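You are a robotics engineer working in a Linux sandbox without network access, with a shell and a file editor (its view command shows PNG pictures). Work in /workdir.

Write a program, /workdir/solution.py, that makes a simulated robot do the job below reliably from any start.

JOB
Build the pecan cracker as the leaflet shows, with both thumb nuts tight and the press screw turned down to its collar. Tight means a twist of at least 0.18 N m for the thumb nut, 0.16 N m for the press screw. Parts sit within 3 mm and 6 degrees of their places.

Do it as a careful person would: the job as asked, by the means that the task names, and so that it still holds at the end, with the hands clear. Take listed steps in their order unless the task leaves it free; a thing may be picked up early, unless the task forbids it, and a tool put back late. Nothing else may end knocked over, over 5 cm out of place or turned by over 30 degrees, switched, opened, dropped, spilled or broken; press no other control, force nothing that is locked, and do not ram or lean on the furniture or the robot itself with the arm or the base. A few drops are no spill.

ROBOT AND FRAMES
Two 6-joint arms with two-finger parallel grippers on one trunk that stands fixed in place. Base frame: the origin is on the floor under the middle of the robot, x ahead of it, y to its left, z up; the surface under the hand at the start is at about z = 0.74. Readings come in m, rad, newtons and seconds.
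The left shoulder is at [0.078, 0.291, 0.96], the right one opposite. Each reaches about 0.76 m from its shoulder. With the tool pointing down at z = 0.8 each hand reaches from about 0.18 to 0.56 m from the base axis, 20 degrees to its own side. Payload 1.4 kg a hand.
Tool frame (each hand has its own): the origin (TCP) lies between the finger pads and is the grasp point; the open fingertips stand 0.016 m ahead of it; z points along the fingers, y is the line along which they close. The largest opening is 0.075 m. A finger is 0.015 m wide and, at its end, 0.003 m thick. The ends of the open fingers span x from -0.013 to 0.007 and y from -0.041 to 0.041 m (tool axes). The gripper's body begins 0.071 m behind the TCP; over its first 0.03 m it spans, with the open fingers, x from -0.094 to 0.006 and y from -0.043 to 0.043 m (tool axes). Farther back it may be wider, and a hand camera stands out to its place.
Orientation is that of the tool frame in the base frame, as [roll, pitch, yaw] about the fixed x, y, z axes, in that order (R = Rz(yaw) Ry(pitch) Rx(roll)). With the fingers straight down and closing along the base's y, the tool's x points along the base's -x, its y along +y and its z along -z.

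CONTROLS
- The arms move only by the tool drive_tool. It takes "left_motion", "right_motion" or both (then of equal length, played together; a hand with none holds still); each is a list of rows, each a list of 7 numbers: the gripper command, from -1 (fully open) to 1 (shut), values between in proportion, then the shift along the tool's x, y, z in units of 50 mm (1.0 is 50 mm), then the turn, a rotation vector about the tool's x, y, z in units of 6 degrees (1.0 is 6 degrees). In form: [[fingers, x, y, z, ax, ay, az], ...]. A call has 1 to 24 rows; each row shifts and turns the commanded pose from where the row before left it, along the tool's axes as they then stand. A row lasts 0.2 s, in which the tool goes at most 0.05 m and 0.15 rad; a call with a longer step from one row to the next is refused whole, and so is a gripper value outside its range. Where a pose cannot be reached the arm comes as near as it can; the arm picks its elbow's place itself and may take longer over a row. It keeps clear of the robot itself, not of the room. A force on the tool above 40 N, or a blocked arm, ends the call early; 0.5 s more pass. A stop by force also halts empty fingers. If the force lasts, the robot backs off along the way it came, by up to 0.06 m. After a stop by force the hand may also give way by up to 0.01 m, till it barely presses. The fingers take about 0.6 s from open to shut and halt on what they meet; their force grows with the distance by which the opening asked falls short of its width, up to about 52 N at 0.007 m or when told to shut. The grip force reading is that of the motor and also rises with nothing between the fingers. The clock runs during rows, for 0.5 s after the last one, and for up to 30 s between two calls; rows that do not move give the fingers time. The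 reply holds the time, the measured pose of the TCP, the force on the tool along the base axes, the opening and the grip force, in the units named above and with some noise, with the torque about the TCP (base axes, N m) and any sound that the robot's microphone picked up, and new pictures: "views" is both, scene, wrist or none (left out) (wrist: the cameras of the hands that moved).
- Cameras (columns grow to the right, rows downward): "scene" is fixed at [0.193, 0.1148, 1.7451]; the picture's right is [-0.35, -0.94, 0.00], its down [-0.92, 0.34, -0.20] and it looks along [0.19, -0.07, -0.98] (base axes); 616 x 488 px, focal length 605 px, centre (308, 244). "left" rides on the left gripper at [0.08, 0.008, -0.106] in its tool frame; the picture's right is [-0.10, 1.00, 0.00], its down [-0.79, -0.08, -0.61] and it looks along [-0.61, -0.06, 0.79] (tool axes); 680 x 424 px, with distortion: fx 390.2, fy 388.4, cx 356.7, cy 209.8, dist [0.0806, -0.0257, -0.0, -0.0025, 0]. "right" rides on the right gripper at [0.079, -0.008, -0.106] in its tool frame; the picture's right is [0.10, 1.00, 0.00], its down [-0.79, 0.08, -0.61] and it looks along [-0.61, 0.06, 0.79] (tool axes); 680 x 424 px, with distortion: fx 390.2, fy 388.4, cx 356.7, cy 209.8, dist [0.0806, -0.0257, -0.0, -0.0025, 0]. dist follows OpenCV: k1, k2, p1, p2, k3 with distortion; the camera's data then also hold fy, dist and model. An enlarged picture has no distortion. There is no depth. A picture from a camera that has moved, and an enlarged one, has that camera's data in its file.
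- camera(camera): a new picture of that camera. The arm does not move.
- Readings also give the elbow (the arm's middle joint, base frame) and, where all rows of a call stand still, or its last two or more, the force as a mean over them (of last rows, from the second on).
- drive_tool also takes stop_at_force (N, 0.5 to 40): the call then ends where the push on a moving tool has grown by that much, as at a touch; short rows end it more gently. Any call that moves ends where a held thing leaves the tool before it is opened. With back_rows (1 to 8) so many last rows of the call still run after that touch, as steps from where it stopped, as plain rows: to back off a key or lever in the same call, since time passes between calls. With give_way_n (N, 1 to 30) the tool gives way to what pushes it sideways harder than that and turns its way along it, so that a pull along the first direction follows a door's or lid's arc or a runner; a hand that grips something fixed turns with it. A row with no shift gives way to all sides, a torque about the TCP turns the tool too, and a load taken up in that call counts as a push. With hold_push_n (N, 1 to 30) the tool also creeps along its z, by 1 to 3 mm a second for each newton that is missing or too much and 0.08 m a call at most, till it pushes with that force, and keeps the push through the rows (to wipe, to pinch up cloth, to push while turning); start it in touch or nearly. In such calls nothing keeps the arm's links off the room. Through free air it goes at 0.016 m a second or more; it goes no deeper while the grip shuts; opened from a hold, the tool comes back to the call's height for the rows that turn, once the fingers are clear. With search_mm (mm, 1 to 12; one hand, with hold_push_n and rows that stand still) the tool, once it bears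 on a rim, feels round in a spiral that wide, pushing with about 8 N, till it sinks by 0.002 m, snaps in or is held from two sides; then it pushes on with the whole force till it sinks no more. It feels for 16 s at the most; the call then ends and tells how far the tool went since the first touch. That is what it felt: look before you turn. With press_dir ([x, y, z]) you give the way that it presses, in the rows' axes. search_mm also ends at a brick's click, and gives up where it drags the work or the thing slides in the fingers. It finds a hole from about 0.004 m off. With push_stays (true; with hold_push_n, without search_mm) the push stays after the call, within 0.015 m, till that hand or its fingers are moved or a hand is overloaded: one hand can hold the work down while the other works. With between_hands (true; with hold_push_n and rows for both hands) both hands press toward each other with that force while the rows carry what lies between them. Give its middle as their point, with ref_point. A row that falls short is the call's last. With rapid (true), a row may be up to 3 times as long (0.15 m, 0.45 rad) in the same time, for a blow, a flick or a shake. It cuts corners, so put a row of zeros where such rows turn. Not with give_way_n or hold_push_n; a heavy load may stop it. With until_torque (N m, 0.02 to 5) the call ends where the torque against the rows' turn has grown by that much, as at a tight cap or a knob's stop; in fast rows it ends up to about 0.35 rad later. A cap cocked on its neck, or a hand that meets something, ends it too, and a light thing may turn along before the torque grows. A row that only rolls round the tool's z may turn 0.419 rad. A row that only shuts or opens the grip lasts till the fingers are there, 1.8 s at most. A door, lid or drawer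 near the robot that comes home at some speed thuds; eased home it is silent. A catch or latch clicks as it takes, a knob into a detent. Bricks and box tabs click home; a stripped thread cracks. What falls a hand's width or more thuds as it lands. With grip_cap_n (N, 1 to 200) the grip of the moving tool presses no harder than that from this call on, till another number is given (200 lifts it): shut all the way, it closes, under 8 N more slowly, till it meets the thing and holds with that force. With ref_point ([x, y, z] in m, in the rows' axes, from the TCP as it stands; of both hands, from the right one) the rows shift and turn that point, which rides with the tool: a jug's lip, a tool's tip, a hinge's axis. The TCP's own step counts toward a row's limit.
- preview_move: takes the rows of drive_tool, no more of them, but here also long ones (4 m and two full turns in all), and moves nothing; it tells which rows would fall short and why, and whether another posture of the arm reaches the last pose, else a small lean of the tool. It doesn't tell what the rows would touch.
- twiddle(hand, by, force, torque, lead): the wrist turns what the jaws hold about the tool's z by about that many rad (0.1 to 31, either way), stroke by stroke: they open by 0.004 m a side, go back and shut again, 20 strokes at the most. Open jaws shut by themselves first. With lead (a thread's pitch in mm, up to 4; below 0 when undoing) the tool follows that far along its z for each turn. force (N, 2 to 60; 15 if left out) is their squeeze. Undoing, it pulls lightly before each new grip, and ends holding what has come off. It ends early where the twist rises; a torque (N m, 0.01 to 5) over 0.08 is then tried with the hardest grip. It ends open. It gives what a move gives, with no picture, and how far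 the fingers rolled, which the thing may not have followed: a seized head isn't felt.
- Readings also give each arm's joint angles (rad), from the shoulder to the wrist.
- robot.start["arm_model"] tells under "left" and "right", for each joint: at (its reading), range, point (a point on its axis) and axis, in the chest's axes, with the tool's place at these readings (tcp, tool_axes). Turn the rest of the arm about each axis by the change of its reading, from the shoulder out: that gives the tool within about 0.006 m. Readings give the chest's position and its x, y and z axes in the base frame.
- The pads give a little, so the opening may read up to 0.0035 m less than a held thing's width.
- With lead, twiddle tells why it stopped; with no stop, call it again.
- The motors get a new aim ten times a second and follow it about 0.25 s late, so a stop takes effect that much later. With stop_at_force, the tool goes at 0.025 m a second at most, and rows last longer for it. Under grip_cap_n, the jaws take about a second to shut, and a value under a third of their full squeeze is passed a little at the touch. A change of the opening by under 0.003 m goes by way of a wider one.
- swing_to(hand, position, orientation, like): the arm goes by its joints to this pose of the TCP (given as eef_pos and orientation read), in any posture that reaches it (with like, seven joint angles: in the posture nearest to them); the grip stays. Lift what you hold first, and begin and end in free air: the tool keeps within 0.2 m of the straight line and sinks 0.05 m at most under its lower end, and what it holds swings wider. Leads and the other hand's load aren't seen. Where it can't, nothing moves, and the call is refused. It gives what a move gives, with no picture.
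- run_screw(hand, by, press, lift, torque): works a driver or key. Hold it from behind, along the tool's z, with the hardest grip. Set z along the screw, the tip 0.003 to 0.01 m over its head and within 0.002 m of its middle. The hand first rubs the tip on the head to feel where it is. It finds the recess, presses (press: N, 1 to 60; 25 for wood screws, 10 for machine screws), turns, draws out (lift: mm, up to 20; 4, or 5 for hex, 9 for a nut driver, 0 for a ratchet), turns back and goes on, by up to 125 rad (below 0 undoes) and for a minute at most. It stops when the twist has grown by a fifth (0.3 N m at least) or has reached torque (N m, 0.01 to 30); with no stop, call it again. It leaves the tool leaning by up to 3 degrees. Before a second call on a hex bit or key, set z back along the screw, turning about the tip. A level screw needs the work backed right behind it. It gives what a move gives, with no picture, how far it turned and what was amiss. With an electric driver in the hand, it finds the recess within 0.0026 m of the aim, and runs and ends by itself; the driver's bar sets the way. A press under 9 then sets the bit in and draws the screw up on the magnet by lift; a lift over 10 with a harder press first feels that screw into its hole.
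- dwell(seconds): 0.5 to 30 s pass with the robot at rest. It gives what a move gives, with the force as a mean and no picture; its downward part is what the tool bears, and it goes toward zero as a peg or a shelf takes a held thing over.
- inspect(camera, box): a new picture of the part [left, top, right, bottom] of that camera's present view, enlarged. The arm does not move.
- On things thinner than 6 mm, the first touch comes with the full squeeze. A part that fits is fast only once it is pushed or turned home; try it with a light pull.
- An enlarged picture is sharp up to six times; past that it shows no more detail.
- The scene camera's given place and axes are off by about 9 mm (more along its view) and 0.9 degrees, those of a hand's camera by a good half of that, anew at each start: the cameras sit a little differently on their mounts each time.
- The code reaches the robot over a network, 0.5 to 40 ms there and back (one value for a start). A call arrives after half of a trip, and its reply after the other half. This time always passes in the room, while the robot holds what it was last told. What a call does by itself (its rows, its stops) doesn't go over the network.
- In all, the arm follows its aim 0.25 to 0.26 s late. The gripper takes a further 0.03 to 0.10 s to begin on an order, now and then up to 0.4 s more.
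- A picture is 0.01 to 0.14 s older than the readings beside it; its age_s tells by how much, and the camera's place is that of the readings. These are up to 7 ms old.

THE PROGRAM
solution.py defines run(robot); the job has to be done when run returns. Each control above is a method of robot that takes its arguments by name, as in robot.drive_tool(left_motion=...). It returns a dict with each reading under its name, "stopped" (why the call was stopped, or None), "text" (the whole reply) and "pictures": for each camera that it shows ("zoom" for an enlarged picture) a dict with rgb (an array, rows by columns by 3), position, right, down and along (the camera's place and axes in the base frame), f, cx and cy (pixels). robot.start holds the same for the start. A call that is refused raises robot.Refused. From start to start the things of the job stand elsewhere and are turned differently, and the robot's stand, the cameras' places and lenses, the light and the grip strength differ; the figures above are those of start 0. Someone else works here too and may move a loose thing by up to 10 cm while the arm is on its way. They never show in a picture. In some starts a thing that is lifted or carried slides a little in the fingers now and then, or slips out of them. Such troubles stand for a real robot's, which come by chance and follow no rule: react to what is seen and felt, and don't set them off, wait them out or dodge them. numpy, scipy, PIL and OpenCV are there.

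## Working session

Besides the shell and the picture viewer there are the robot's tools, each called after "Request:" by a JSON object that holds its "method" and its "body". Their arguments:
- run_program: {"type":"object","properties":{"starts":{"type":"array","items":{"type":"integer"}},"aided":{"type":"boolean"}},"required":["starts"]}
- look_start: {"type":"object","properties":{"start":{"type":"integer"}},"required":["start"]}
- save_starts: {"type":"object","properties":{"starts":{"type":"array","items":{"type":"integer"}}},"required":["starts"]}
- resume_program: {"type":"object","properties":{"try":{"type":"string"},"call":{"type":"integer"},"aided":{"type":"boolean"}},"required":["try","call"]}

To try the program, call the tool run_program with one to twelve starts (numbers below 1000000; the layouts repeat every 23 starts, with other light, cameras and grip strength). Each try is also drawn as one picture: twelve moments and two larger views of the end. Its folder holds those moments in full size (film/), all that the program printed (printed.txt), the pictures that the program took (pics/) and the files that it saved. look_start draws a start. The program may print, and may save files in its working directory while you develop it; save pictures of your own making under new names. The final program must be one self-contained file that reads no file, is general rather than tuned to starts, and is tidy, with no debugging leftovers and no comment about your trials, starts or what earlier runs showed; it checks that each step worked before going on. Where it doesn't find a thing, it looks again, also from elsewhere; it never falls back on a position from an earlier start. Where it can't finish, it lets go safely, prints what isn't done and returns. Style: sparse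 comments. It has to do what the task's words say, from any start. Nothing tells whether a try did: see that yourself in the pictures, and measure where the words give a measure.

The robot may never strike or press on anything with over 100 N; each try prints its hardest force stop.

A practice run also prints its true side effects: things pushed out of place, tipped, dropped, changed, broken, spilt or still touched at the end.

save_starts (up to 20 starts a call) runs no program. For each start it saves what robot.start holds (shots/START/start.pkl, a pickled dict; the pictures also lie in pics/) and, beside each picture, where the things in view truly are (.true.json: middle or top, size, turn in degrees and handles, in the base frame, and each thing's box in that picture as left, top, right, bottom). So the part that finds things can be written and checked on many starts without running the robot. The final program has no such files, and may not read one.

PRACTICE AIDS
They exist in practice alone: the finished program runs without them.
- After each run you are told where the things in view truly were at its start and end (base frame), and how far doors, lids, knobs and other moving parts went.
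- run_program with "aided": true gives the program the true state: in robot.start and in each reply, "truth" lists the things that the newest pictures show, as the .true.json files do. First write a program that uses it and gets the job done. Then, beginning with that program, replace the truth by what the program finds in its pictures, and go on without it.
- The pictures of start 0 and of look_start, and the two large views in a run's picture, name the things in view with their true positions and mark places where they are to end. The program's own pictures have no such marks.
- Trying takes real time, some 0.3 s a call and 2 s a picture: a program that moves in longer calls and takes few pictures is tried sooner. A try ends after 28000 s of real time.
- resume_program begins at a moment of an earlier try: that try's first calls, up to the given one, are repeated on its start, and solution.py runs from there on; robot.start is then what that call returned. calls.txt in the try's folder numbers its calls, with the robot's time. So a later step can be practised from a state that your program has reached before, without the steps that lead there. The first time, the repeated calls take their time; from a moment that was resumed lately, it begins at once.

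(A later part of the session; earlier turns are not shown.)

Request:
{"method": "run_program", "body": {"starts": [29,30,35,36,37,38,48,49,55,57]}}

```text
start 29: the program ran to its end; ended at 1406 s after 855 calls; force stops 0; side effects: none; picture: runs/048_start29/film.png
truly, at the start (base frame, m): cracker base middle [0.497, 0.086, 0.798], turned 57.0 degrees; anvil cup middle [0.357, 0.019, 0.753], turned 15.0 degrees; cracker bridge middle [0.424, 0.336, 0.752], turned -83.0 degrees; thumb nut middle [0.315, 0.086, 0.748], turned -169.0 degrees; thumb nut middle [0.599, -0.059, 0.748], turned 93.0 degrees; press screw middle [0.429, -0.219, 0.777], turned -178.0 degrees; oak block middle [0.505, -0.14, 0.76], turned -90.0 degrees
truly, at the end (base frame, m): cracker base middle [0.496, 0.087, 0.798], turned 57.0 degrees; cracker bridge middle [0.495, 0.087, 0.843], turned -123.0 degrees; thumb nut middle [0.463, 0.037, 0.855], turned -62.0 degrees; thumb nut middle [0.529, 0.137, 0.855], turned -116.0 degrees; press screw middle [0.495, 0.087, 0.857], turned -55.0 degrees

start 30: the program ran to its end; ended at 1275 s after 750 calls; force stops 0; side effects: none; picture: runs/048_start30/film.png
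truly, at the start (base frame, m): cracker base middle [0.43, 0.136, 0.798], turned -44.0 degrees; anvil cup middle [0.321, 0.367, 0.753], turned -103.0 degrees; cracker bridge middle [0.486, 0.356, 0.752], turned 13.0 degrees; thumb nut middle [0.512, -0.017, 0.748], turned -163.0 degrees; thumb nut middle [0.363, -0.096, 0.748], turned -58.0 degrees; press screw middle [0.479, -0.102, 0.777], turned -20.0 degrees; oak block middle [0.455, -0.19, 0.76], turned -90.0 degrees
truly, at the end (base frame, m): cracker base middle [0.43, 0.136, 0.798], turned -44.0 degrees; anvil cup middle [0.429, 0.136, 0.771], turned 155.0 degrees; cracker bridge middle [0.43, 0.136, 0.843], turned 136.0 degrees; thumb nut middle [0.387, 0.177, 0.855], turned -76.0 degrees; thumb nut middle [0.473, 0.094, 0.855], turned 58.0 degrees; press screw middle [0.43, 0.136, 0.857], turned 95.0 degrees; oak block middle [0.455, -0.19, 0.76], turned -90.0 degrees
Setback: the left arm was stopped in row 2 (left hand): the held thing left the tool; the commanded pose is now the measured one

start 35: the program ran to its end; ended at 1181 s after 709 calls; force stops 0; side effects: none; picture: runs/048_start35/film.png
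truly, at the start (base frame, m): cracker base middle [0.351, 0.16, 0.798], turned -86.0 degrees; anvil cup middle [0.254, 0.237, 0.753], turned -121.0 degrees; cracker bridge middle [0.313, 0.461, 0.752], turned -160.0 degrees; thumb nut middle [0.321, -0.149, 0.748], turned -152.0 degrees; thumb nut middle [0.488, 0.147, 0.748], turned 20.0 degrees; press screw middle [0.515, 0.079, 0.777], turned -62.0 degrees; oak block middle [0.455, -0.09, 0.76], turned -90.0 degrees; cracker leaflet middle [0.685, 0.224, 0.873], turned -92.0 degrees
truly, at the end (base frame, m): cracker base middle [0.351, 0.16, 0.798], turned -86.0 degrees; anvil cup middle [0.35, 0.161, 0.771], turned -119.0 degrees; cracker bridge middle [0.35, 0.161, 0.843], turned 94.0 degrees; thumb nut middle [0.355, 0.101, 0.855], turned -46.0 degrees; thumb nut middle [0.346, 0.22, 0.855], turned 2.0 degrees; press screw middle [0.35, 0.161, 0.857], turned -26.0 degrees

start 36: the program ran to its end; ended at 1651 s after 1016 calls; force stops 0; side effects: none; picture: runs/048_start36/film.png
truly, at the start (base frame, m): cracker base middle [0.48, 0.187, 0.798], turned 144.0 degrees; anvil cup middle [0.421, 0.012, 0.753], turned -164.0 degrees; cracker bridge middle [0.52, 0.333, 0.752], turned 19.0 degrees; thumb nut middle [0.346, -0.035, 0.748], turned 77.0 degrees; thumb nut middle [0.575, -0.031, 0.748], turned -68.0 degrees; press screw middle [0.52, -0.105, 0.777], turned 35.0 degrees; oak block middle [0.505, -0.19, 0.76], turned -90.0 degrees
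truly, at the end (base frame, m): cracker base middle [0.48, 0.187, 0.798], turned 144.0 degrees; anvil cup middle [0.48, 0.187, 0.771], turned -151.0 degrees; cracker bridge middle [0.479, 0.187, 0.843], turned 144.0 degrees; thumb nut middle [0.432, 0.222, 0.855], turned -174.0 degrees; thumb nut middle [0.529, 0.151, 0.855], turned -4.0 degrees; press screw middle [0.479, 0.187, 0.857], turned 104.0 degrees
Setback: the left arm was stopped in row 3 (left hand): the held thing left the tool; the commanded pose is now the measured one
Setback: the left arm was stopped in row 2 (left hand): the held thing left the tool; the commanded pose is now the measured one
Setback: the left arm was stopped in row 8 (left hand): the held thing left the tool; the commanded pose is now the measured one
Setback: the right arm was stopped in row 8 (right hand): the held thing left the tool; the commanded pose is now the measured one

start 37: the program ran to its end; ended at 1732 s after 1029 calls; force stops 0; side effects: none; picture: runs/048_start37/film.png
truly, at the start (base frame, m): cracker base middle [0.286, -0.112, 0.798], turned 156.0 degrees; anvil cup middle [0.263, 0.096, 0.753], turned -120.0 degrees; cracker bridge middle [0.462, 0.084, 0.752], turned -170.0 degrees; thumb nut middle [0.51, -0.318, 0.748], turned -129.0 degrees; thumb nut middle [0.498, 0.005, 0.748], turned 19.0 degrees; press screw middle [0.341, 0.024, 0.777], turned 173.0 degrees; oak block middle [0.405, -0.24, 0.76], turned -90.0 degrees; cracker leaflet middle [0.715, 0.131, 0.873], turned -87.0 degrees
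truly, at the end (base frame, m): cracker base middle [0.286, -0.113, 0.798], turned 156.0 degrees; anvil cup middle [0.286, -0.112, 0.771], turned -107.0 degrees; cracker bridge middle [0.286, -0.112, 0.843], turned 157.0 degrees; thumb nut middle [0.341, -0.137, 0.855], turned -15.0 degrees; thumb nut middle [0.231, -0.088, 0.855], turned 124.0 degrees; press screw middle [0.286, -0.112, 0.857], turned 98.0 degrees; oak block middle [0.405, -0.24, 0.76], turned -90.0 degrees; gilded pecan sprig middle [0.562, 0.656, 0.786], turned -90.0 degrees
Setback: the anvil cup is not where it was
Setback: the left arm was stopped in row 5 (left hand): the held thing left the tool; the commanded pose is now the measured one
Setback: the right arm was stopped in row 8 (right hand): the held thing left the tool; the commanded pose is now the measured one
Setback: the press screw was not found
Setback: the way is out of reach of the left arm

start 38: the program ran to its end; ended at 1236 s after 736 calls; force stops 0; side effects: none; picture: runs/048_start38/film.png
truly, at the start (base frame, m): cracker base middle [0.439, -0.026, 0.798], turned 84.0 degrees; anvil cup middle [0.416, 0.189, 0.753], turned 113.0 degrees; cracker bridge middle [0.318, 0.385, 0.752], turned -24.0 degrees; thumb nut middle [0.333, 0.202, 0.748], turned 85.0 degrees; thumb nut middle [0.338, -0.051, 0.748], turned -149.0 degrees; press screw middle [0.481, -0.245, 0.777], turned -24.0 degrees; oak block middle [0.466, -0.194, 0.76], turned -93.0 degrees; cracker leaflet middle [0.663, 0.173, 0.873], turned -103.0 degrees
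truly, at the end (base frame, m): cracker base middle [0.438, -0.026, 0.798], turned 84.0 degrees; anvil cup middle [0.438, -0.026, 0.771], turned 110.0 degrees; cracker bridge middle [0.438, -0.026, 0.843], turned -96.0 degrees; thumb nut middle [0.433, -0.086, 0.855], turned 125.0 degrees; thumb nut middle [0.444, 0.033, 0.855], turned -64.0 degrees; press screw middle [0.438, -0.026, 0.857], turned 87.0 degrees; oak block middle [0.466, -0.194, 0.76], turned -93.0 degrees

start 48: the program ran to its end; ended at 1192 s after 692 calls; force stops 0; side effects: none; picture: runs/048_start48/film.png
truly, at the start (base frame, m): cracker base middle [0.449, 0.243, 0.798], turned 12.0 degrees; anvil cup middle [0.498, 0.467, 0.753], turned -67.0 degrees; cracker bridge middle [0.319, 0.406, 0.752], turned 2.0 degrees; thumb nut middle [0.273, -0.125, 0.748], turned 2.0 degrees; thumb nut middle [0.343, 0.135, 0.748], turned 100.0 degrees; press screw middle [0.5, 0.104, 0.777], turned -18.0 degrees; oak block middle [0.455, -0.09, 0.76], turned -90.0 degrees
truly, at the end (base frame, m): cracker base middle [0.449, 0.243, 0.798], turned 12.0 degrees; anvil cup middle [0.448, 0.243, 0.771], turned -57.0 degrees; cracker bridge middle [0.449, 0.243, 0.843], turned -168.0 degrees; thumb nut middle [0.508, 0.255, 0.855], turned 144.0 degrees; thumb nut middle [0.39, 0.231, 0.855], turned -134.0 degrees; press screw middle [0.449, 0.243, 0.857], turned 56.0 degrees

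start 49: the program ran to its end; ended at 1141 s after 682 calls; force stops 0; side effects: none; picture: runs/048_start49/film.png
truly, at the start (base frame, m): cracker base middle [0.376, -0.011, 0.798], turned -49.0 degrees; anvil cup middle [0.201, 0.083, 0.753], turned 128.0 degrees; cracker bridge middle [0.443, 0.167, 0.752], turned -139.0 degrees; thumb nut middle [0.526, -0.187, 0.748], turned -115.0 degrees; thumb nut middle [0.205, -0.056, 0.748], turned 88.0 degrees; press screw middle [0.217, -0.194, 0.777], turned 120.0 degrees; oak block middle [0.405, -0.24, 0.76], turned -90.0 degrees; cracker leaflet middle [0.639, 0.132, 0.873], turned -87.0 degrees; whole pecan middle [0.668, -0.229, 0.755], turned -4.0 degrees; whole pecan middle [0.689, -0.231, 0.754], turned 2.0 degrees; whole pecan middle [0.674, -0.281, 0.754], turned 177.0 degrees
truly, at the end (base frame, m): cracker base middle [0.375, -0.013, 0.798], turned -50.0 degrees; anvil cup middle [0.376, -0.013, 0.771], turned 130.0 degrees; cracker bridge middle [0.375, -0.013, 0.843], turned -50.0 degrees; thumb nut middle [0.413, -0.059, 0.855], turned -27.0 degrees; thumb nut middle [0.337, 0.033, 0.855], turned 138.0 degrees; press screw middle [0.375, -0.013, 0.857], turned -98.0 degrees; oak block middle [0.405, -0.24, 0.76], turned -90.0 degrees; berry sprig middle [0.488, 0.656, 0.786], turned -90.0 degrees; gilded pecan sprig middle [0.562, 0.656, 0.786], turned -90.0 degrees

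start 55: the program ran to its end; ended at 1378 s after 824 calls; force stops 0; side effects: none; picture: runs/048_start55/film.png
truly, at the start (base frame, m): cracker base middle [0.413, -0.032, 0.798], turned -64.0 degrees; anvil cup middle [0.235, 0.005, 0.753], turned -166.0 degrees; cracker bridge middle [0.275, 0.139, 0.752], turned 102.0 degrees; thumb nut middle [0.276, -0.155, 0.748], turned -3.0 degrees; thumb nut middle [0.421, -0.357, 0.748], turned -94.0 degrees; press screw middle [0.35, -0.244, 0.777], turned -13.0 degrees; oak block middle [0.455, -0.29, 0.76], turned -90.0 degrees; cracker leaflet middle [0.65, 0.049, 0.873], turned -97.0 degrees
truly, at the end (base frame, m): cracker base middle [0.413, -0.032, 0.798], turned -65.0 degrees; anvil cup middle [0.413, -0.031, 0.771], turned -140.0 degrees; cracker bridge middle [0.413, -0.032, 0.843], turned 115.0 degrees; thumb nut middle [0.387, 0.022, 0.855], turned 16.0 degrees; press screw middle [0.413, -0.032, 0.857], turned 79.0 degrees; oak block middle [0.455, -0.29, 0.76], turned -90.0 degrees
Setback: the bridge does not slide home
Setback: the thread of the thumb nut has not taken
Setback: the thread of the thumb nut has not taken

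start 57: the program ran to its end; ended at 1257 s after 747 calls; force stops 0; side effects: none; picture: runs/048_start57/film.png
truly, at the start (base frame, m): cracker base middle [0.393, -0.139, 0.798], turned -177.0 degrees; anvil cup middle [0.647, 0.157, 0.753], turned -119.0 degrees; cracker bridge middle [0.608, -0.032, 0.752], turned -58.0 degrees; thumb nut middle [0.409, -0.348, 0.748], turned 18.0 degrees; thumb nut middle [0.29, -0.31, 0.748], turned -112.0 degrees; press screw middle [0.65, -0.168, 0.777], turned -41.0 degrees; oak block middle [0.505, -0.29, 0.76], turned -90.0 degrees; berry sprig middle [0.588, 0.606, 0.786], turned -90.0 degrees
truly, at the end (base frame, m): cracker base middle [0.393, -0.139, 0.798], turned -177.0 degrees; anvil cup middle [0.393, -0.14, 0.771], turned 171.0 degrees; cracker bridge middle [0.393, -0.14, 0.843], turned 3.0 degrees; thumb nut middle [0.453, -0.136, 0.855], turned 83.0 degrees; thumb nut middle [0.333, -0.143, 0.855], turned 39.0 degrees; press screw middle [0.393, -0.14, 0.857], turned 26.0 degrees; oak block middle [0.505, -0.29, 0.76], turned -90.0 degrees; berry sprig middle [0.588, 0.606, 0.786], turned -90.0 degrees
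```

```bash
cd /workdir/dev; mkdir -p v11 && cp a_math.py b_view.py c_arm.py d_plan.py e_job.py x_dev.py v11/; cd /workdir/runs; for s in 29 30 35 36 37 38 48 49 55 57; do echo == $s; grep -E "TROUBLE|REFUSED|draw_near|pull True|END|feel_way|SOUND" 048_start$s/trace.txt | sed -E 's/ +/ /g; s/lag \[[^]]*\]//' | cut -c1-130; echo false pulls $(grep -c "pull False" 048_start$s/trace.txt); grep -E "inspect model \[ *0\. +0\. +18" 048_start$s/trace.txt; done
```

```text
== 29
 354 pull True [0.24, 0.33, 0.42]
 617 pull True [0.35, 0.42]
 846 pull True [0.19, 0.5]
 855 END 1405.5 cpu 38.678558404
false pulls 2
 127    inspect model [ 0.  0. 18.] seen [ 0.27 -0.99 15.97  0.38  0.3  -0.  ]
== 30
 355 pull True [0.27, 0.35, 0.36, 0.32, 0.32, 0.31, 0.39, 0.38, 0.42]
 387 TROUBLE the left arm was stopped in row 2 (left hand): the held thing left the tool; the commanded pose is now the measured o
 455 feel_way_in [ 58.97 1.96 111.43 -0.34 0.58] h67  F [-1.8, 0.3, 1.4] T [0.04, -0.05, 0.03] w 26.3/52.2
 574 pull True [0.31, 0.44]
 742 pull True [0.29, 0.35, 0.6]
 750 END 1274.5 cpu 47.128146998
false pulls 0
 129    inspect model [ 0.  0. 18.] seen [ 0.3  -0.15 15.49 -0.27 -0.11 -0.  ]
== 35
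 337 pull True [0.26, 0.45]
 512 pull True [0.29, 0.44]
 701 pull True [0.26, 0.38, 0.59]
 709 END 1180.9 cpu 29.580593539000002
false pulls 3
 125    inspect model [ 0.  0. 18.] seen [ 0.3  -0.33 14.68 -0.1  -0.63 -0.  ]
== 36
 155 TROUBLE the left arm was stopped in row 3 (left hand): the held thing left the tool; the commanded pose is now the measured o
 186 TROUBLE the left arm was stopped in row 2 (left hand): the held thing left the tool; the commanded pose is now the measured o
 444 pull True [0.27, 0.41]
 682 pull True [0.26, 0.4]
 765 TROUBLE the left arm was stopped in row 8 (left hand): the held thing left the tool; the commanded pose is now the measured o
 798 TROUBLE the right arm was stopped in row 8 (right hand): the held thing left the tool; the commanded pose is now the measured
1008 pull True [0.3, 0.35, 0.35, 0.55]
1016 END 1650.8 cpu 101.729314909
false pulls 4
 124    inspect model [ 0.  0. 18.] seen [ 3.57 -0.97 15.49 -0.    0.4   0.  ]
 130    inspect model [ 0.  0. 18.] seen [-0.04 -1.52 14.65 -0.14  0.07 -0.  ]
== 37
 87 TROUBLE the anvil cup is not where it was
 202 SOUND ['heard: thud']
 203 TROUBLE the left arm was stopped in row 5 (left hand): the held thing left the tool; the commanded pose is now the measured o
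 432 pull True [0.18, 0.45]
 461 TROUBLE the right arm was stopped in row 8 (right hand): the held thing left the tool; the commanded pose is now the measured
 633 pull True [0.29, 0.45]
 694 TROUBLE the press screw was not found
 809 TROUBLE the way is out of reach of the left arm
1021 pull True [0.32, 0.46]
1029 END 1731.8 cpu 136.167487363
false pulls 1
 157    inspect model [ 0.  0. 18.] seen [ 0.57  1.56 15.05 -0.39 -0.07 -0.  ]
== 38
 193 feel_way_in [ 0.03 2.93 89.36 -0.38 -5.82] h-17  F [-1.2, 1.3, 0.3] T [-0.2, -0.09, 0.0] w 27.6/53.7
 379 pull True [0.21, 0.4]
 547 pull True [0.23, 0.35, 0.43]
 727 pull True [0.29, 0.52]
 736 END 1236.1 cpu 31.717421012999996
false pulls 1
 127    inspect model [ 0.  0. 18.] seen [ 0.09  1.33 15.45 -0.16 -0.15  0.  ]
== 48
 321 pull True [0.19, 0.35, 0.48]
 377 feel_way_in [ 60.31 -0.34 113.17 0.3 0.02] h87  F [-2.0, -0.1, 0.2] T [0.02, -0.17, 0.01] w 26.4/59.0
 503 pull True [0.23, 0.42]
 684 pull True [0.21, 0.3, 0.25, 0.25, 0.29, 0.29, 0.33, 0.34, 0.35, 0.36, 0.37, 0.38, 0.4]
 692 END 1192.0 cpu 28.653391805000002
false pulls 2
 112    inspect model [ 0.  0. 18.] seen [ 0.58 -0.26 15.19 -0.3   0.16  0.  ]
== 49
 342 pull True [0.23, 0.41]
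 515 pull True [0.2, 0.26, 0.23, 0.26, 0.32, 0.32, 0.31, 0.35, 0.38, 0.44]
 673 pull True [0.22, 0.3, 0.3, 0.32, 0.33, 0.33, 0.37, 0.34, 0.39, 0.37, 0.5]
 682 END 1141.3 cpu 28.364552689
false pulls 0
 125    inspect model [ 0.  0. 18.] seen [-0.01  1.91 15.14 -0.08  0.26  0.  ]
== 55
 191 feel_way_in [ -0.36 0.76 105.81 0.61 -0.31] h77  F [-0.9, 0.3, 1.7] T [-0.03, -0.13, -0.04] w 27.9/60.4
 191 TROUBLE the bridge does not slide home
 387 pull True [0.31, 0.47]
 436 TROUBLE the thread of the thumb nut has not taken
 462 TROUBLE the thread of the thumb nut has not taken
 600 pull True [0.15, 0.38, 0.62]
 647 feel_way_in [-0.17 0.42 90.2 0.17 0.16] h108  F [-0.9, -1.2, 0.0] T [0.32, -0.48, -0.06] w 45.7/59.2
 815 pull True [0.31, 0.62]
 824 END 1377.8 cpu 33.952351261
false pulls 3
 122    inspect model [ 0.  0. 18.] seen [ 9.14  3.01 15.3  -0.    0.28  0.  ]
 127    inspect model [ 0.  0. 18.] seen [ 0.48 -0.73 15.87  0.17  0.03 -0.  ]
== 57
 126 feel_way_in [-0.51 -5.37 15.87 -1.83 -0.78] h-82  F [-0.9, 0.8, 1.4] T [0.04, -0.11, 0.0] w 26.8/53.2
 374 pull True [0.31, 0.36, 0.34, 0.4]
 536 pull True [0.26, 0.44]
 738 pull True [0.27, 0.36, 0.36, 0.38, 0.51]
 747 END 1257.0 cpu 33.536109307
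false pulls 1
 135    inspect model [ 0.  0. 18.] seen [ 0.75 -2.05 16.2   0.36 -0.04 -0.  ]
```

View /workdir/runs/048_start55/film.png

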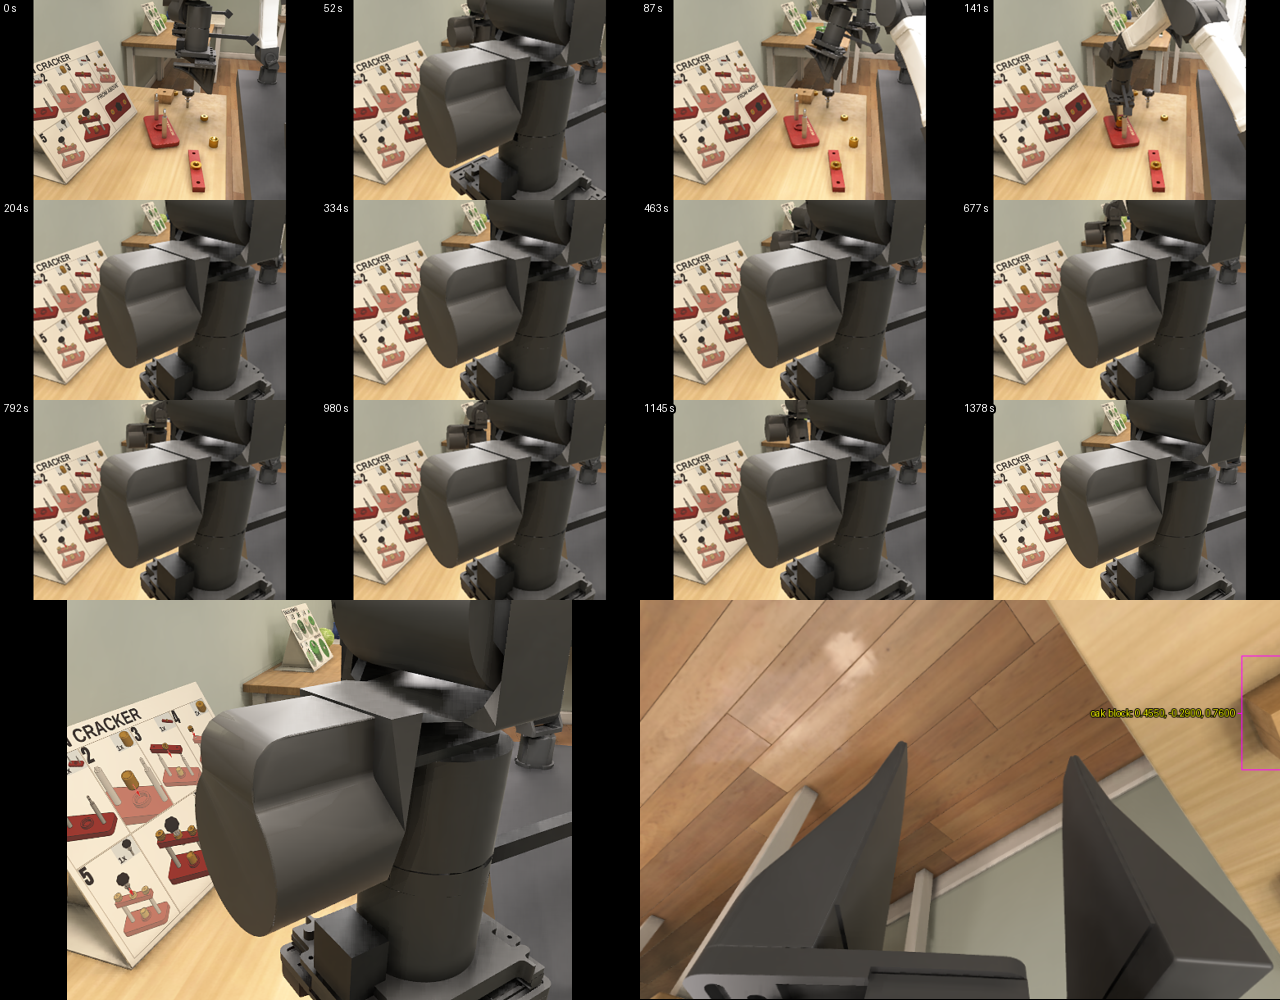

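```bash
cd /workdir/dev; cat > last.py <<'E'
import cv2,glob,sys,numpy as np
ims=[]
for d in sys.argv[1:]:
    fs=sorted((p for p in glob.glob(f'/workdir/runs/{d}/pics/*.png') if 'zoom' not in p and 'scene' not in p),key=lambda p:int(p.split('/')[-1].split('_')[0]))
    im=cv2.imread(fs[-1]); cv2.putText(im,d,(10,25),0,0.8,(255,0,0),2); ims.append(im)
while len(ims)%2: ims.append(ims[0]*0)
cv2.imwrite('/tmp/last.png',np.vstack([np.hstack(ims[i:i+2]) for i in range(0,len(ims),2)]))
E
python3 last.py 048_start55 048_start29 047_start33 047_start27; cd ../runs; awk '$1>=165 && $1<=222 || $1>=420 && $1<=495 || $1>=590 && $1<=606' 048_start55/trace.txt | grep -v "sight\|KEPT\|overlook\|recover\|lags" | sed -E 's/ +/ /g; s/lag \[[^]]*\]//' | cut -c1-170
```

```text
 167 exam right Bridge:0.90/136 Bridge:0.88/137 OK [414.41 -40.33 856.14] d [ 0.05 0.16 -0.08 0.14 0.1 0.14] 
 173 settle 1.5 [-0.26 -0.41 -1.12 -0.22 0.59 0.06]
 177 settle 2.0 [-0.72 -0.56 -1.13 -0.22 0.61 0.04]
 178 settle 1.9 [-0.55 -0.65 -1.13 -0.23 0.58 0.03]
 179 sink [ 0.09 -0.63 107.89 0.08 -1.93] h77  F [-2.1, -1.3, -0.4] T [0.02, 0.05, -0.07] w 27.9/59.7
 180 trace 12 True [ 0.85 -0.55 104.17 -0.09 -0.11] h77  F [1.9, 0.5, 15.7] T [-0.05, 0.06, 0.13] w 27.9/59.8
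 181 trace 2 True [ 1.38 1.25 104.85 -0.31 -0.65] h77  F [-1.8, 0.5, 8.5] T [-0.04, 0.14, 0.25] w 27.9/59.8
 182 trace 2 True [ -1.13 -0.55 104.74 0.46 -0.15] h77  F [0.5, -2.7, 7.7] T [-0.06, -0.08, -0.13] w 27.9/59.9
 183 trace 2 True [ 1.8 0.24 104.88 -0.33 -0.2 ] h78  F [-6.4, -0.5, 2.9] T [0.02, -0.09, -0.25] w 27.9/60.0
 184 trace 2 True [ -0.44 1.19 105.18 0.27 -0.51] h77  F [-2.1, -3.3, 7.8] T [0.06, 0.14, 0.24] w 27.9/59.5
 185 trace 2 True [ -0.4 -0.91 104.48 0.19 0.1 ] h77  F [2.2, 2.7, 8.3] T [-0.1, -0.08, -0.1] w 27.9/60.1
 186 trace 2 True [ 0.86 1.1 104.89 -0.06 -0.45] h77  F [-8.4, -3.0, 3.6] T [0.07, 0.03, -0.32] w 27.9/60.0
 187 trace 2 True [ -1.4 0.28 105.12 0.54 -0.24] h77  F [1.2, -3.8, 8.7] T [-0.02, 0.13, 0.18] w 27.9/59.7
 188 trace 2 True [ 1.53 -0.09 104.74 -0.27 -0.05] h77  F [0.0, 3.4, 7.7] T [-0.01, 0.0, -0.07] w 27.9/60.4
 191 feel_way_in [ -0.36 0.76 105.81 0.61 -0.31] h77  F [-0.9, 0.3, 1.7] T [-0.03, -0.13, -0.04] w 27.9/60.4
 191 TROUBLE the bridge does not slide home
 193 mount Bridge 0
 193 insert Grip(2.5 right p21 take63 put77 sw0) 0
 201 exam right Bridge:0.88/137 Bridge:0.87/137 OK [392.68 -55.33 891.76] d [-0.18 -0.24 0.28 -0.34 0.27 0.55] 
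 208 exam right Bridge:0.90/137 Bridge:0.89/137 OK [415.46 -38.94 858.12] d [ 0.04 0.2 -0.13 0.12 0.09 0.12] 
 213 settle 1.2 [-0.1 -0.44 -0.2 -0.21 0.38 -0.07]
 214 settle 1.1 [-0.09 -0.4 -0.09 -0.21 0.34 -0.06]
 215 sink [ 0.91 -0.84 111.53 -0.34 1.46] h77  F [0.3, -0.4, 0.5] T [-0.01, 0.06, -0.04] w 27.9/60.1
 216 trace 12 True [ 0.17 -0.34 89.5 -0.03 0.57] h77  F [1.2, 1.3, 6.7] T [-0.09, 0.08, -0.09] w 27.8/60.5
 216 let_go right
 219 check_seat right Bridge[ 0. 0. 90.5]
 425 exam right Nut:0.80/177 Nut:0.90/177 OK [443.52 -89.08 862.31] d [-0.49 0.45 -0.34 -0.46 0.33 0.46] 
 430 settle 1.6 [0.51 0. 0.59 0.04 0.69 1.17]
 431 settle 1.7 [ 0.54 -0.04 0.56 -0. 0.73 1.14]
 432 sink [ 60.29 -0.03 114.68 -0.29 1.31] h119  F [-2.8, -0.9, 2.4] T [-0.07, -0.01, -0.05] w 26.9/59.9
 433 trace 1 True [ 60.38 0.03 114.95 0.11 -0.15] h119  F [6.9, 2.0, 3.9] T [0.05, 0.06, 0.07] w 26.9/59.9
 433 start_thread right T[447. -96. 875.] . 3.142
 435 trace 22 True [ 54.6 4.4 137.12] h-62  F [-3.8, -5.5, 3.2] T [-0.1, -0.03, 0.08] w 26.9/60.9
 436 TROUBLE the thread of the thumb nut has not taken
 438 mount Nut 0.060
 438 insert Grip(5.4 right p28 take60 put119 sw180) 0.060
 444 exam right Nut:0.81/181 Nut:0.90/182 OK [432.23 -74.25 898.08] d [ 0.31 -0.24 0.59 0.33 -0.34 -0.21] 
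 451 exam right Nut:0.82/176 Nut:0.89/178 OK [443.84 -89.5 864.02] d [-0.41 0.38 -0.29 -0.35 0.2 0.54] 
 454 settle 1.5 [ 0.71 -0.17 0.87 -0.09 0.26 1.37]
 456 settle 1.3 [ 0.52 0.11 0.98 -0.07 0.37 1.09]
 457 settle 1.4 [ 0.53 -0.15 0.86 -0.12 0.4 1.06]
 458 sink [ 60.36 -0.42 114.98 -0.44 0.87] h119  F [-2.1, -0.3, 1.3] T [-0.08, 0.03, 0.02] w 26.9/60.2
 459 trace 1 True [ 60.7 -0.28 115.26 0.04 -0.08] h119  F [7.7, 1.4, 3.3] T [-0.11, 0.01, 0.08] w 26.9/59.9
 459 start_thread right T[446. -96. 876.] . 3.142
 461 trace 22 True [ 53.89 4.31 137.2 ] h-61  F [-5.5, -5.3, 3.6] T [-0.06, -0.01, 0.1] w 26.9/60.3
 462 TROUBLE the thread of the thumb nut has not taken
 464 mount Nut 0.060
 464 insert Grip(5.4 right p28 take60 put119 sw180) 0.060
 470 exam right Nut:0.79/182 Nut:0.90/182 OK [432.23 -74.54 899.22] d [ 0.27 -0.19 0.45 0.34 -0.31 -0.21] 
 477 exam right Nut:0.82/180 Nut:0.89/178 OK [442.76 -90.14 863.78] d [-0.34 0.34 -0.22 -0.26 0.05 0.37] 
 480 settle 1.4 [-0.08 -0.05 0.29 -0.64 -0.06 1.96]
 481 settle 1.4 [-0.11 -0.04 0.3 -0.65 -0.05 1.96]
 482 sink [ 59.73 -0.97 112.8 -0.96 0.58] h120  F [-1.9, -0.1, 1.8] T [-0.24, 0.56, 0.06] w 26.9/59.9
 483 trace 1 True [ 58.67 -0.84 113.04 -0.59 0.36] h118  F [8.8, 3.9, 2.9] T [-0.48, 0.52, 0.09] w 26.9/60.0
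 483 start_thread right T[446. -96. 876.] . 3.142
 485 trace 22 True [ 56.91 -0.23 134.23] h-62  F [-6.1, -5.5, 2.3] T [0.15, -0.14, 0.06] w 26.9/60.3
 487 let_go right
 490 tighten Nut[ 60. 0. 113.5] 0.060
 491 plan Grip(3.2 right p14 take119 put119 sw180)
 590 trace 22 False [ 59.97 -0.85 127.84] h75  F [-0.1, 0.1, 0.4] T [0.06, 0.08, 0.04] w 26.4/25.8
 594 exam right Nut:0.83/242 Nut:0.93/206 OK [442.8 -90.82 846.31] d [-0.77 0.86 0.38 -0.13 0.7 -5.1 ] 
 594 inspect model [ 60.63 0.74 105.96] seen [ 59.52 0.4 106.34 0.1 1. 158.49]
 596 settle 1.1 [-0.05 0.34 1.1 0.51 -0.28 1.16]
 597 shut 200 0.0268 60.3
 600 pull True [0.15, 0.38, 0.62]
 600 let_go right
 605 exam right Nut:0.77/207 Nut:0.95/206 OK [443. -90.55 846.57] d [ 0.14 -0.12 0.28 0.48 0.02 14.02] 
 605 inspect model [ 59.52 0.4 106.34] seen [ 59.7 0.48 106.62 0.7 -0.15 172.51]
 605 mount Screw 0
 605 fetch Screw T[417. -37. 829.]
 605 confirm right Screw[ 352.66 -246.05 744.52] 5.522
```

View /tmp/last.png

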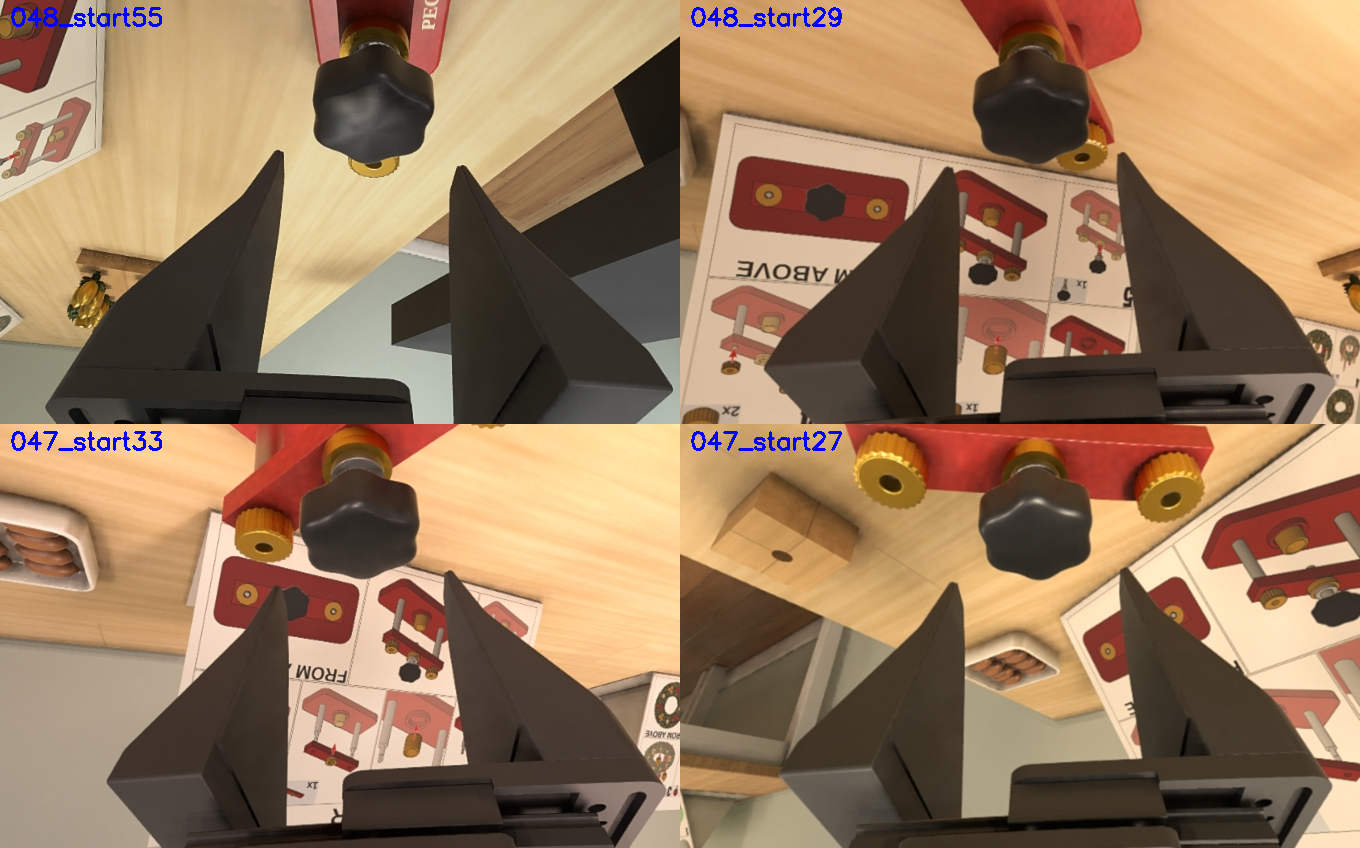

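```bash
cd /workdir/runs; awk '$1>=190 && $1<=215 || $1>=636 && $1<=850' 048_start37/trace.txt | grep -v "sight\|KEPT\|overlook\|recover\|lags\|settle" | sed -E 's/( [A-Za-z]+:[0-9.]+\/[0-9]+){3,}( [A-Za-z]+:[0-9.]+\/[0-9]+)/ ..\2/; s/ +/ /g; s/lag \[[^]]*\]//' | cut -c1-170
```

```text
 194 exam left Bridge:0.88/203 Bridge:0.89/202 OK [ 295.33 -103.46 859.17] d [ 0.33 1.92 -0.43 4.58 -0.76 -0.41] 
 202 STOPPED drive_tool stopped in row 5 (left hand): the held thing left the tool; the commanded pose is now the measured one
 202 SOUND ['heard: thud']
 203 TROUBLE the left arm was stopped in row 5 (left hand): the held thing left the tool; the commanded pose is now the measured one
 205 mount Bridge 0
 205 fetch Bridge T[ 298. -109. 830.]
 208 survey scene
 210 exam scene .. Bridge:0.96/230 OK [354.55 18.3 739.67] ax [0. 0. 1.] 40 
 211 exam scene .. Bridge:0.51/96 NO [318.01 -87.27 740.09] ax [0. 0. 1.] 153 
 211 confirm right Bridge[354.57 18.31 739.67] 1.174
 638 exam right Nut:0.74/208 Nut:0.88/208 OK [ 352.82 -133.72 846.08] d [ 0.62 -0.39 0.21 -0.24 0.12 -0.26] 
 638 inspect model [ 59.81 0.67 105.93] seen [ 60.54 0.56 106.14 0.01 0.41 176.37]
 638 mount Screw 0
 638 fetch Screw T[ 297. -110. 829.]
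 642 survey scene
 644 exam scene Screw:0.65/100 Screw:0.41/100 NO [314.79 576.28 740.62] d [ 8.83 4.61 0.68 0.01 0.03 45.54] 
 646 survey left
 649 survey left
 652 survey left
 655 survey left
 658 survey left
 661 survey left
 664 survey left
 667 survey left
 672 survey right
 675 survey right
 678 survey right
 681 survey right
 684 survey right
 687 survey right
 690 survey right
 693 survey right
 694 TROUBLE the press screw was not found
 696 mount Screw 0
 696 fetch Screw T[ 297. -110. 829.]
 698 survey scene
 700 exam scene .. Screw:0.22/125 NO [676.28 7.45 739.81] ax [-0. 0. 1.] 26 
 701 exam scene .. Screw:0.40/87 NO [323.93 598.3 812.47] ax [-0.01 0.01 -1. ] 26 
 702 exam scene .. Screw:0.48/174 NO [ 292.93 -613.14 760.76] ax [0.71 0.7 0.05] 26 
 705 survey left
 708 survey left
 712 survey left
 714 exam left .. Screw:0.58/144 OK [319.89 -96.39 833.07] ax [0.3 0.03 0.95] 68 
 721 survey right
 725 survey right
 726 exam right Screw nothing 0.39 [ 160.9 -249.78 739.94]
 727 exam right .. Screw:0.83/131 OK [321.22 -43.14 819.21] ax [ 0. -0. -1.] 110 
 727 confirm left Screw[321.22 -43.14 819.21] 1.000
 734 exam left .. Screw:0.91/117 OK [319.1 -45.18 816.47] ax [ 0.01 0.01 -1. ] 110 
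 734 survey left .
 735 plan Grip(28.8 left p-32 take57 put57 sw0)
 735 pick Screw[319.1 -45.18 816.47] Grip(28.8 left p-32 take57 put57 sw0)
 741 exam left Screw:0.95/166 Screw:0.89/188 OK [318.87 -43.06 815.11] d [-0.23 2.12 -1.37 -0.41 0.4 0.27] 
 744 exam left Screw:0.94/179 Screw:0.92/179 OK [318.45 -43.52 814.3 ] d [-0.42 -0.46 -0.8 -0.06 -0.04 0.06] 
 750 shut 200 0.0457 50.7
 751 trace 6 True [ -7.14 69.46 104.4 -175.07 -40.04] h57  F [0.0, 0.6, -3.9] T [-0.08, -0.01, -0.01] w 45.7/51.1
 751 set_aside left
 753 exam left Screw:1.00/155 Screw:0.99/156 OK [319.12 -43.56 845.14] d [ 0.73 -0.07 0.8 0.02 -0.17 -0.04] 
 753 place T[372. 144. 766.] tilt 95
 754 trace 3 True [ -6.33 69.84 140.84 -175.5 -39.21] h56  F [1.0, -0.4, -4.0] T [-0.08, 0.01, 0.06] w 45.7/50.8
 760 exam left Screw:0.97/155 Screw:0.99/155 OK [366.83 146.37 781.95] d [-0.03 0.05 -0.03 -0.09 0.04 -0.01] 
 764 sink [-32.83 263.16 26.76 -93.16 71.26] h-44  F [-3.0, 1.2, 6.3] T [0.05, 0.02, 0.03] w 45.7/51.2
 764 let_go left .
 767 confirm right Screw[372.41 144.3 766.7 ] 2.180
 776 exam right Screw:0.93/184 Screw:0.85/182 OK [369.68 147.88 745.37] ax [ 0.63 -0.71 0.31] 26 
 776 survey right .
 777 exam right .. Screw:0.42/59 NO [701.58 -39.41 745.08] ax [0.57 0.8 0.2 ] 26 
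 781 plan Grip(1.1 left p-8 take-46 put-46 sw0)
 781 pick Screw[369.68 147.88 745.37] Grip(1.1 left p-8 take-46 put-46 sw0)
 786 exam left Screw:0.91/128 Screw:0.83/125 OK [369.84 151.76 746.33] d [ 0.16 3.89 0.96 37.73 -41.84 17.34] 
 791 exam left Screw:0.89/141 Screw:0.91/141 OK [368.14 150.93 744.8 ] d [-1.71 -0.83 -1.53 0.37 -1.38 0.72] 
 794 exam left Screw:0.86/140 Screw:0.80/143 OK [367.9 150.65 744.7 ] d [ -0.24 -0.27 -0.1 36.91 -41.95 17.38] 
 800 shut 200 0.0462 50.6
 801 set_aside left
 803 exam left Screw:0.80/142 Screw:0.74/129 OK [368.32 150.81 771.82] d [ 0.13 -0.17 1.52 0.96 -0.16 0.65] 
 803 place T[420. 100. 740.] tilt 0
 809 exam left Screw:0.87/126 Screw:0.86/127 OK [413.5 102.92 753.48] d [-0.17 0.36 -0.01 2.56 -0.95 58.34] 
 809 TROUBLE the way is out of reach of the left arm
 811 mount Screw 0
 811 fetch Screw T[ 297. -110. 829.]
 811 set_aside left
 813 exam left Screw:0.88/128 Screw:0.83/128 OK [412.73 103.22 899.52] d [-0.03 -0.34 0.03 -0.41 0.08 1.55] 
 813 place T[420. 100. 740.] tilt 0
 818 exam left Screw:0.87/126 Screw:0.84/116 OK [412.33 103.11 751.46] d [-0.42 0.65 -0.3 -0.33 0.21 3.14] 
 823 sink [ 25.84 240.83 -3.71 -0.2 0.73] h-63  F [-1.3, 1.6, 3.7] T [0.03, 0.06, 0.05] w 46.2/50.3
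 823 let_go left .
 826 confirm right Screw[417.23 100.34 736.23] 1.026
 836 exam right Screw:0.92/145 Screw:0.57/154 Screw:0.88/145 OK [417.88 93.79 740.56] ax [0. 0. 1.] 26 
 836 survey right .
 838 plan Grip(2.8 right p21 take56 put129 sw180)
 838 pick Screw[418.14 93.8 740.56] Grip(2.8 right p21 take56 put129 sw180)
 844 exam right Screw:0.88/146 Screw:0.90/146 OK [416.66 93.5 738.68] d [-1.49 -0.31 -1.88 -0.13 0.33 -0.06] 
 848 exam right Screw:0.93/146 Screw:0.93/149 OK [416.86 93.47 738.67] d [-0.17 -0.18 -0.01 0.04 0.33 59.93] 
 850 shut 200 0.0457 51.0
```

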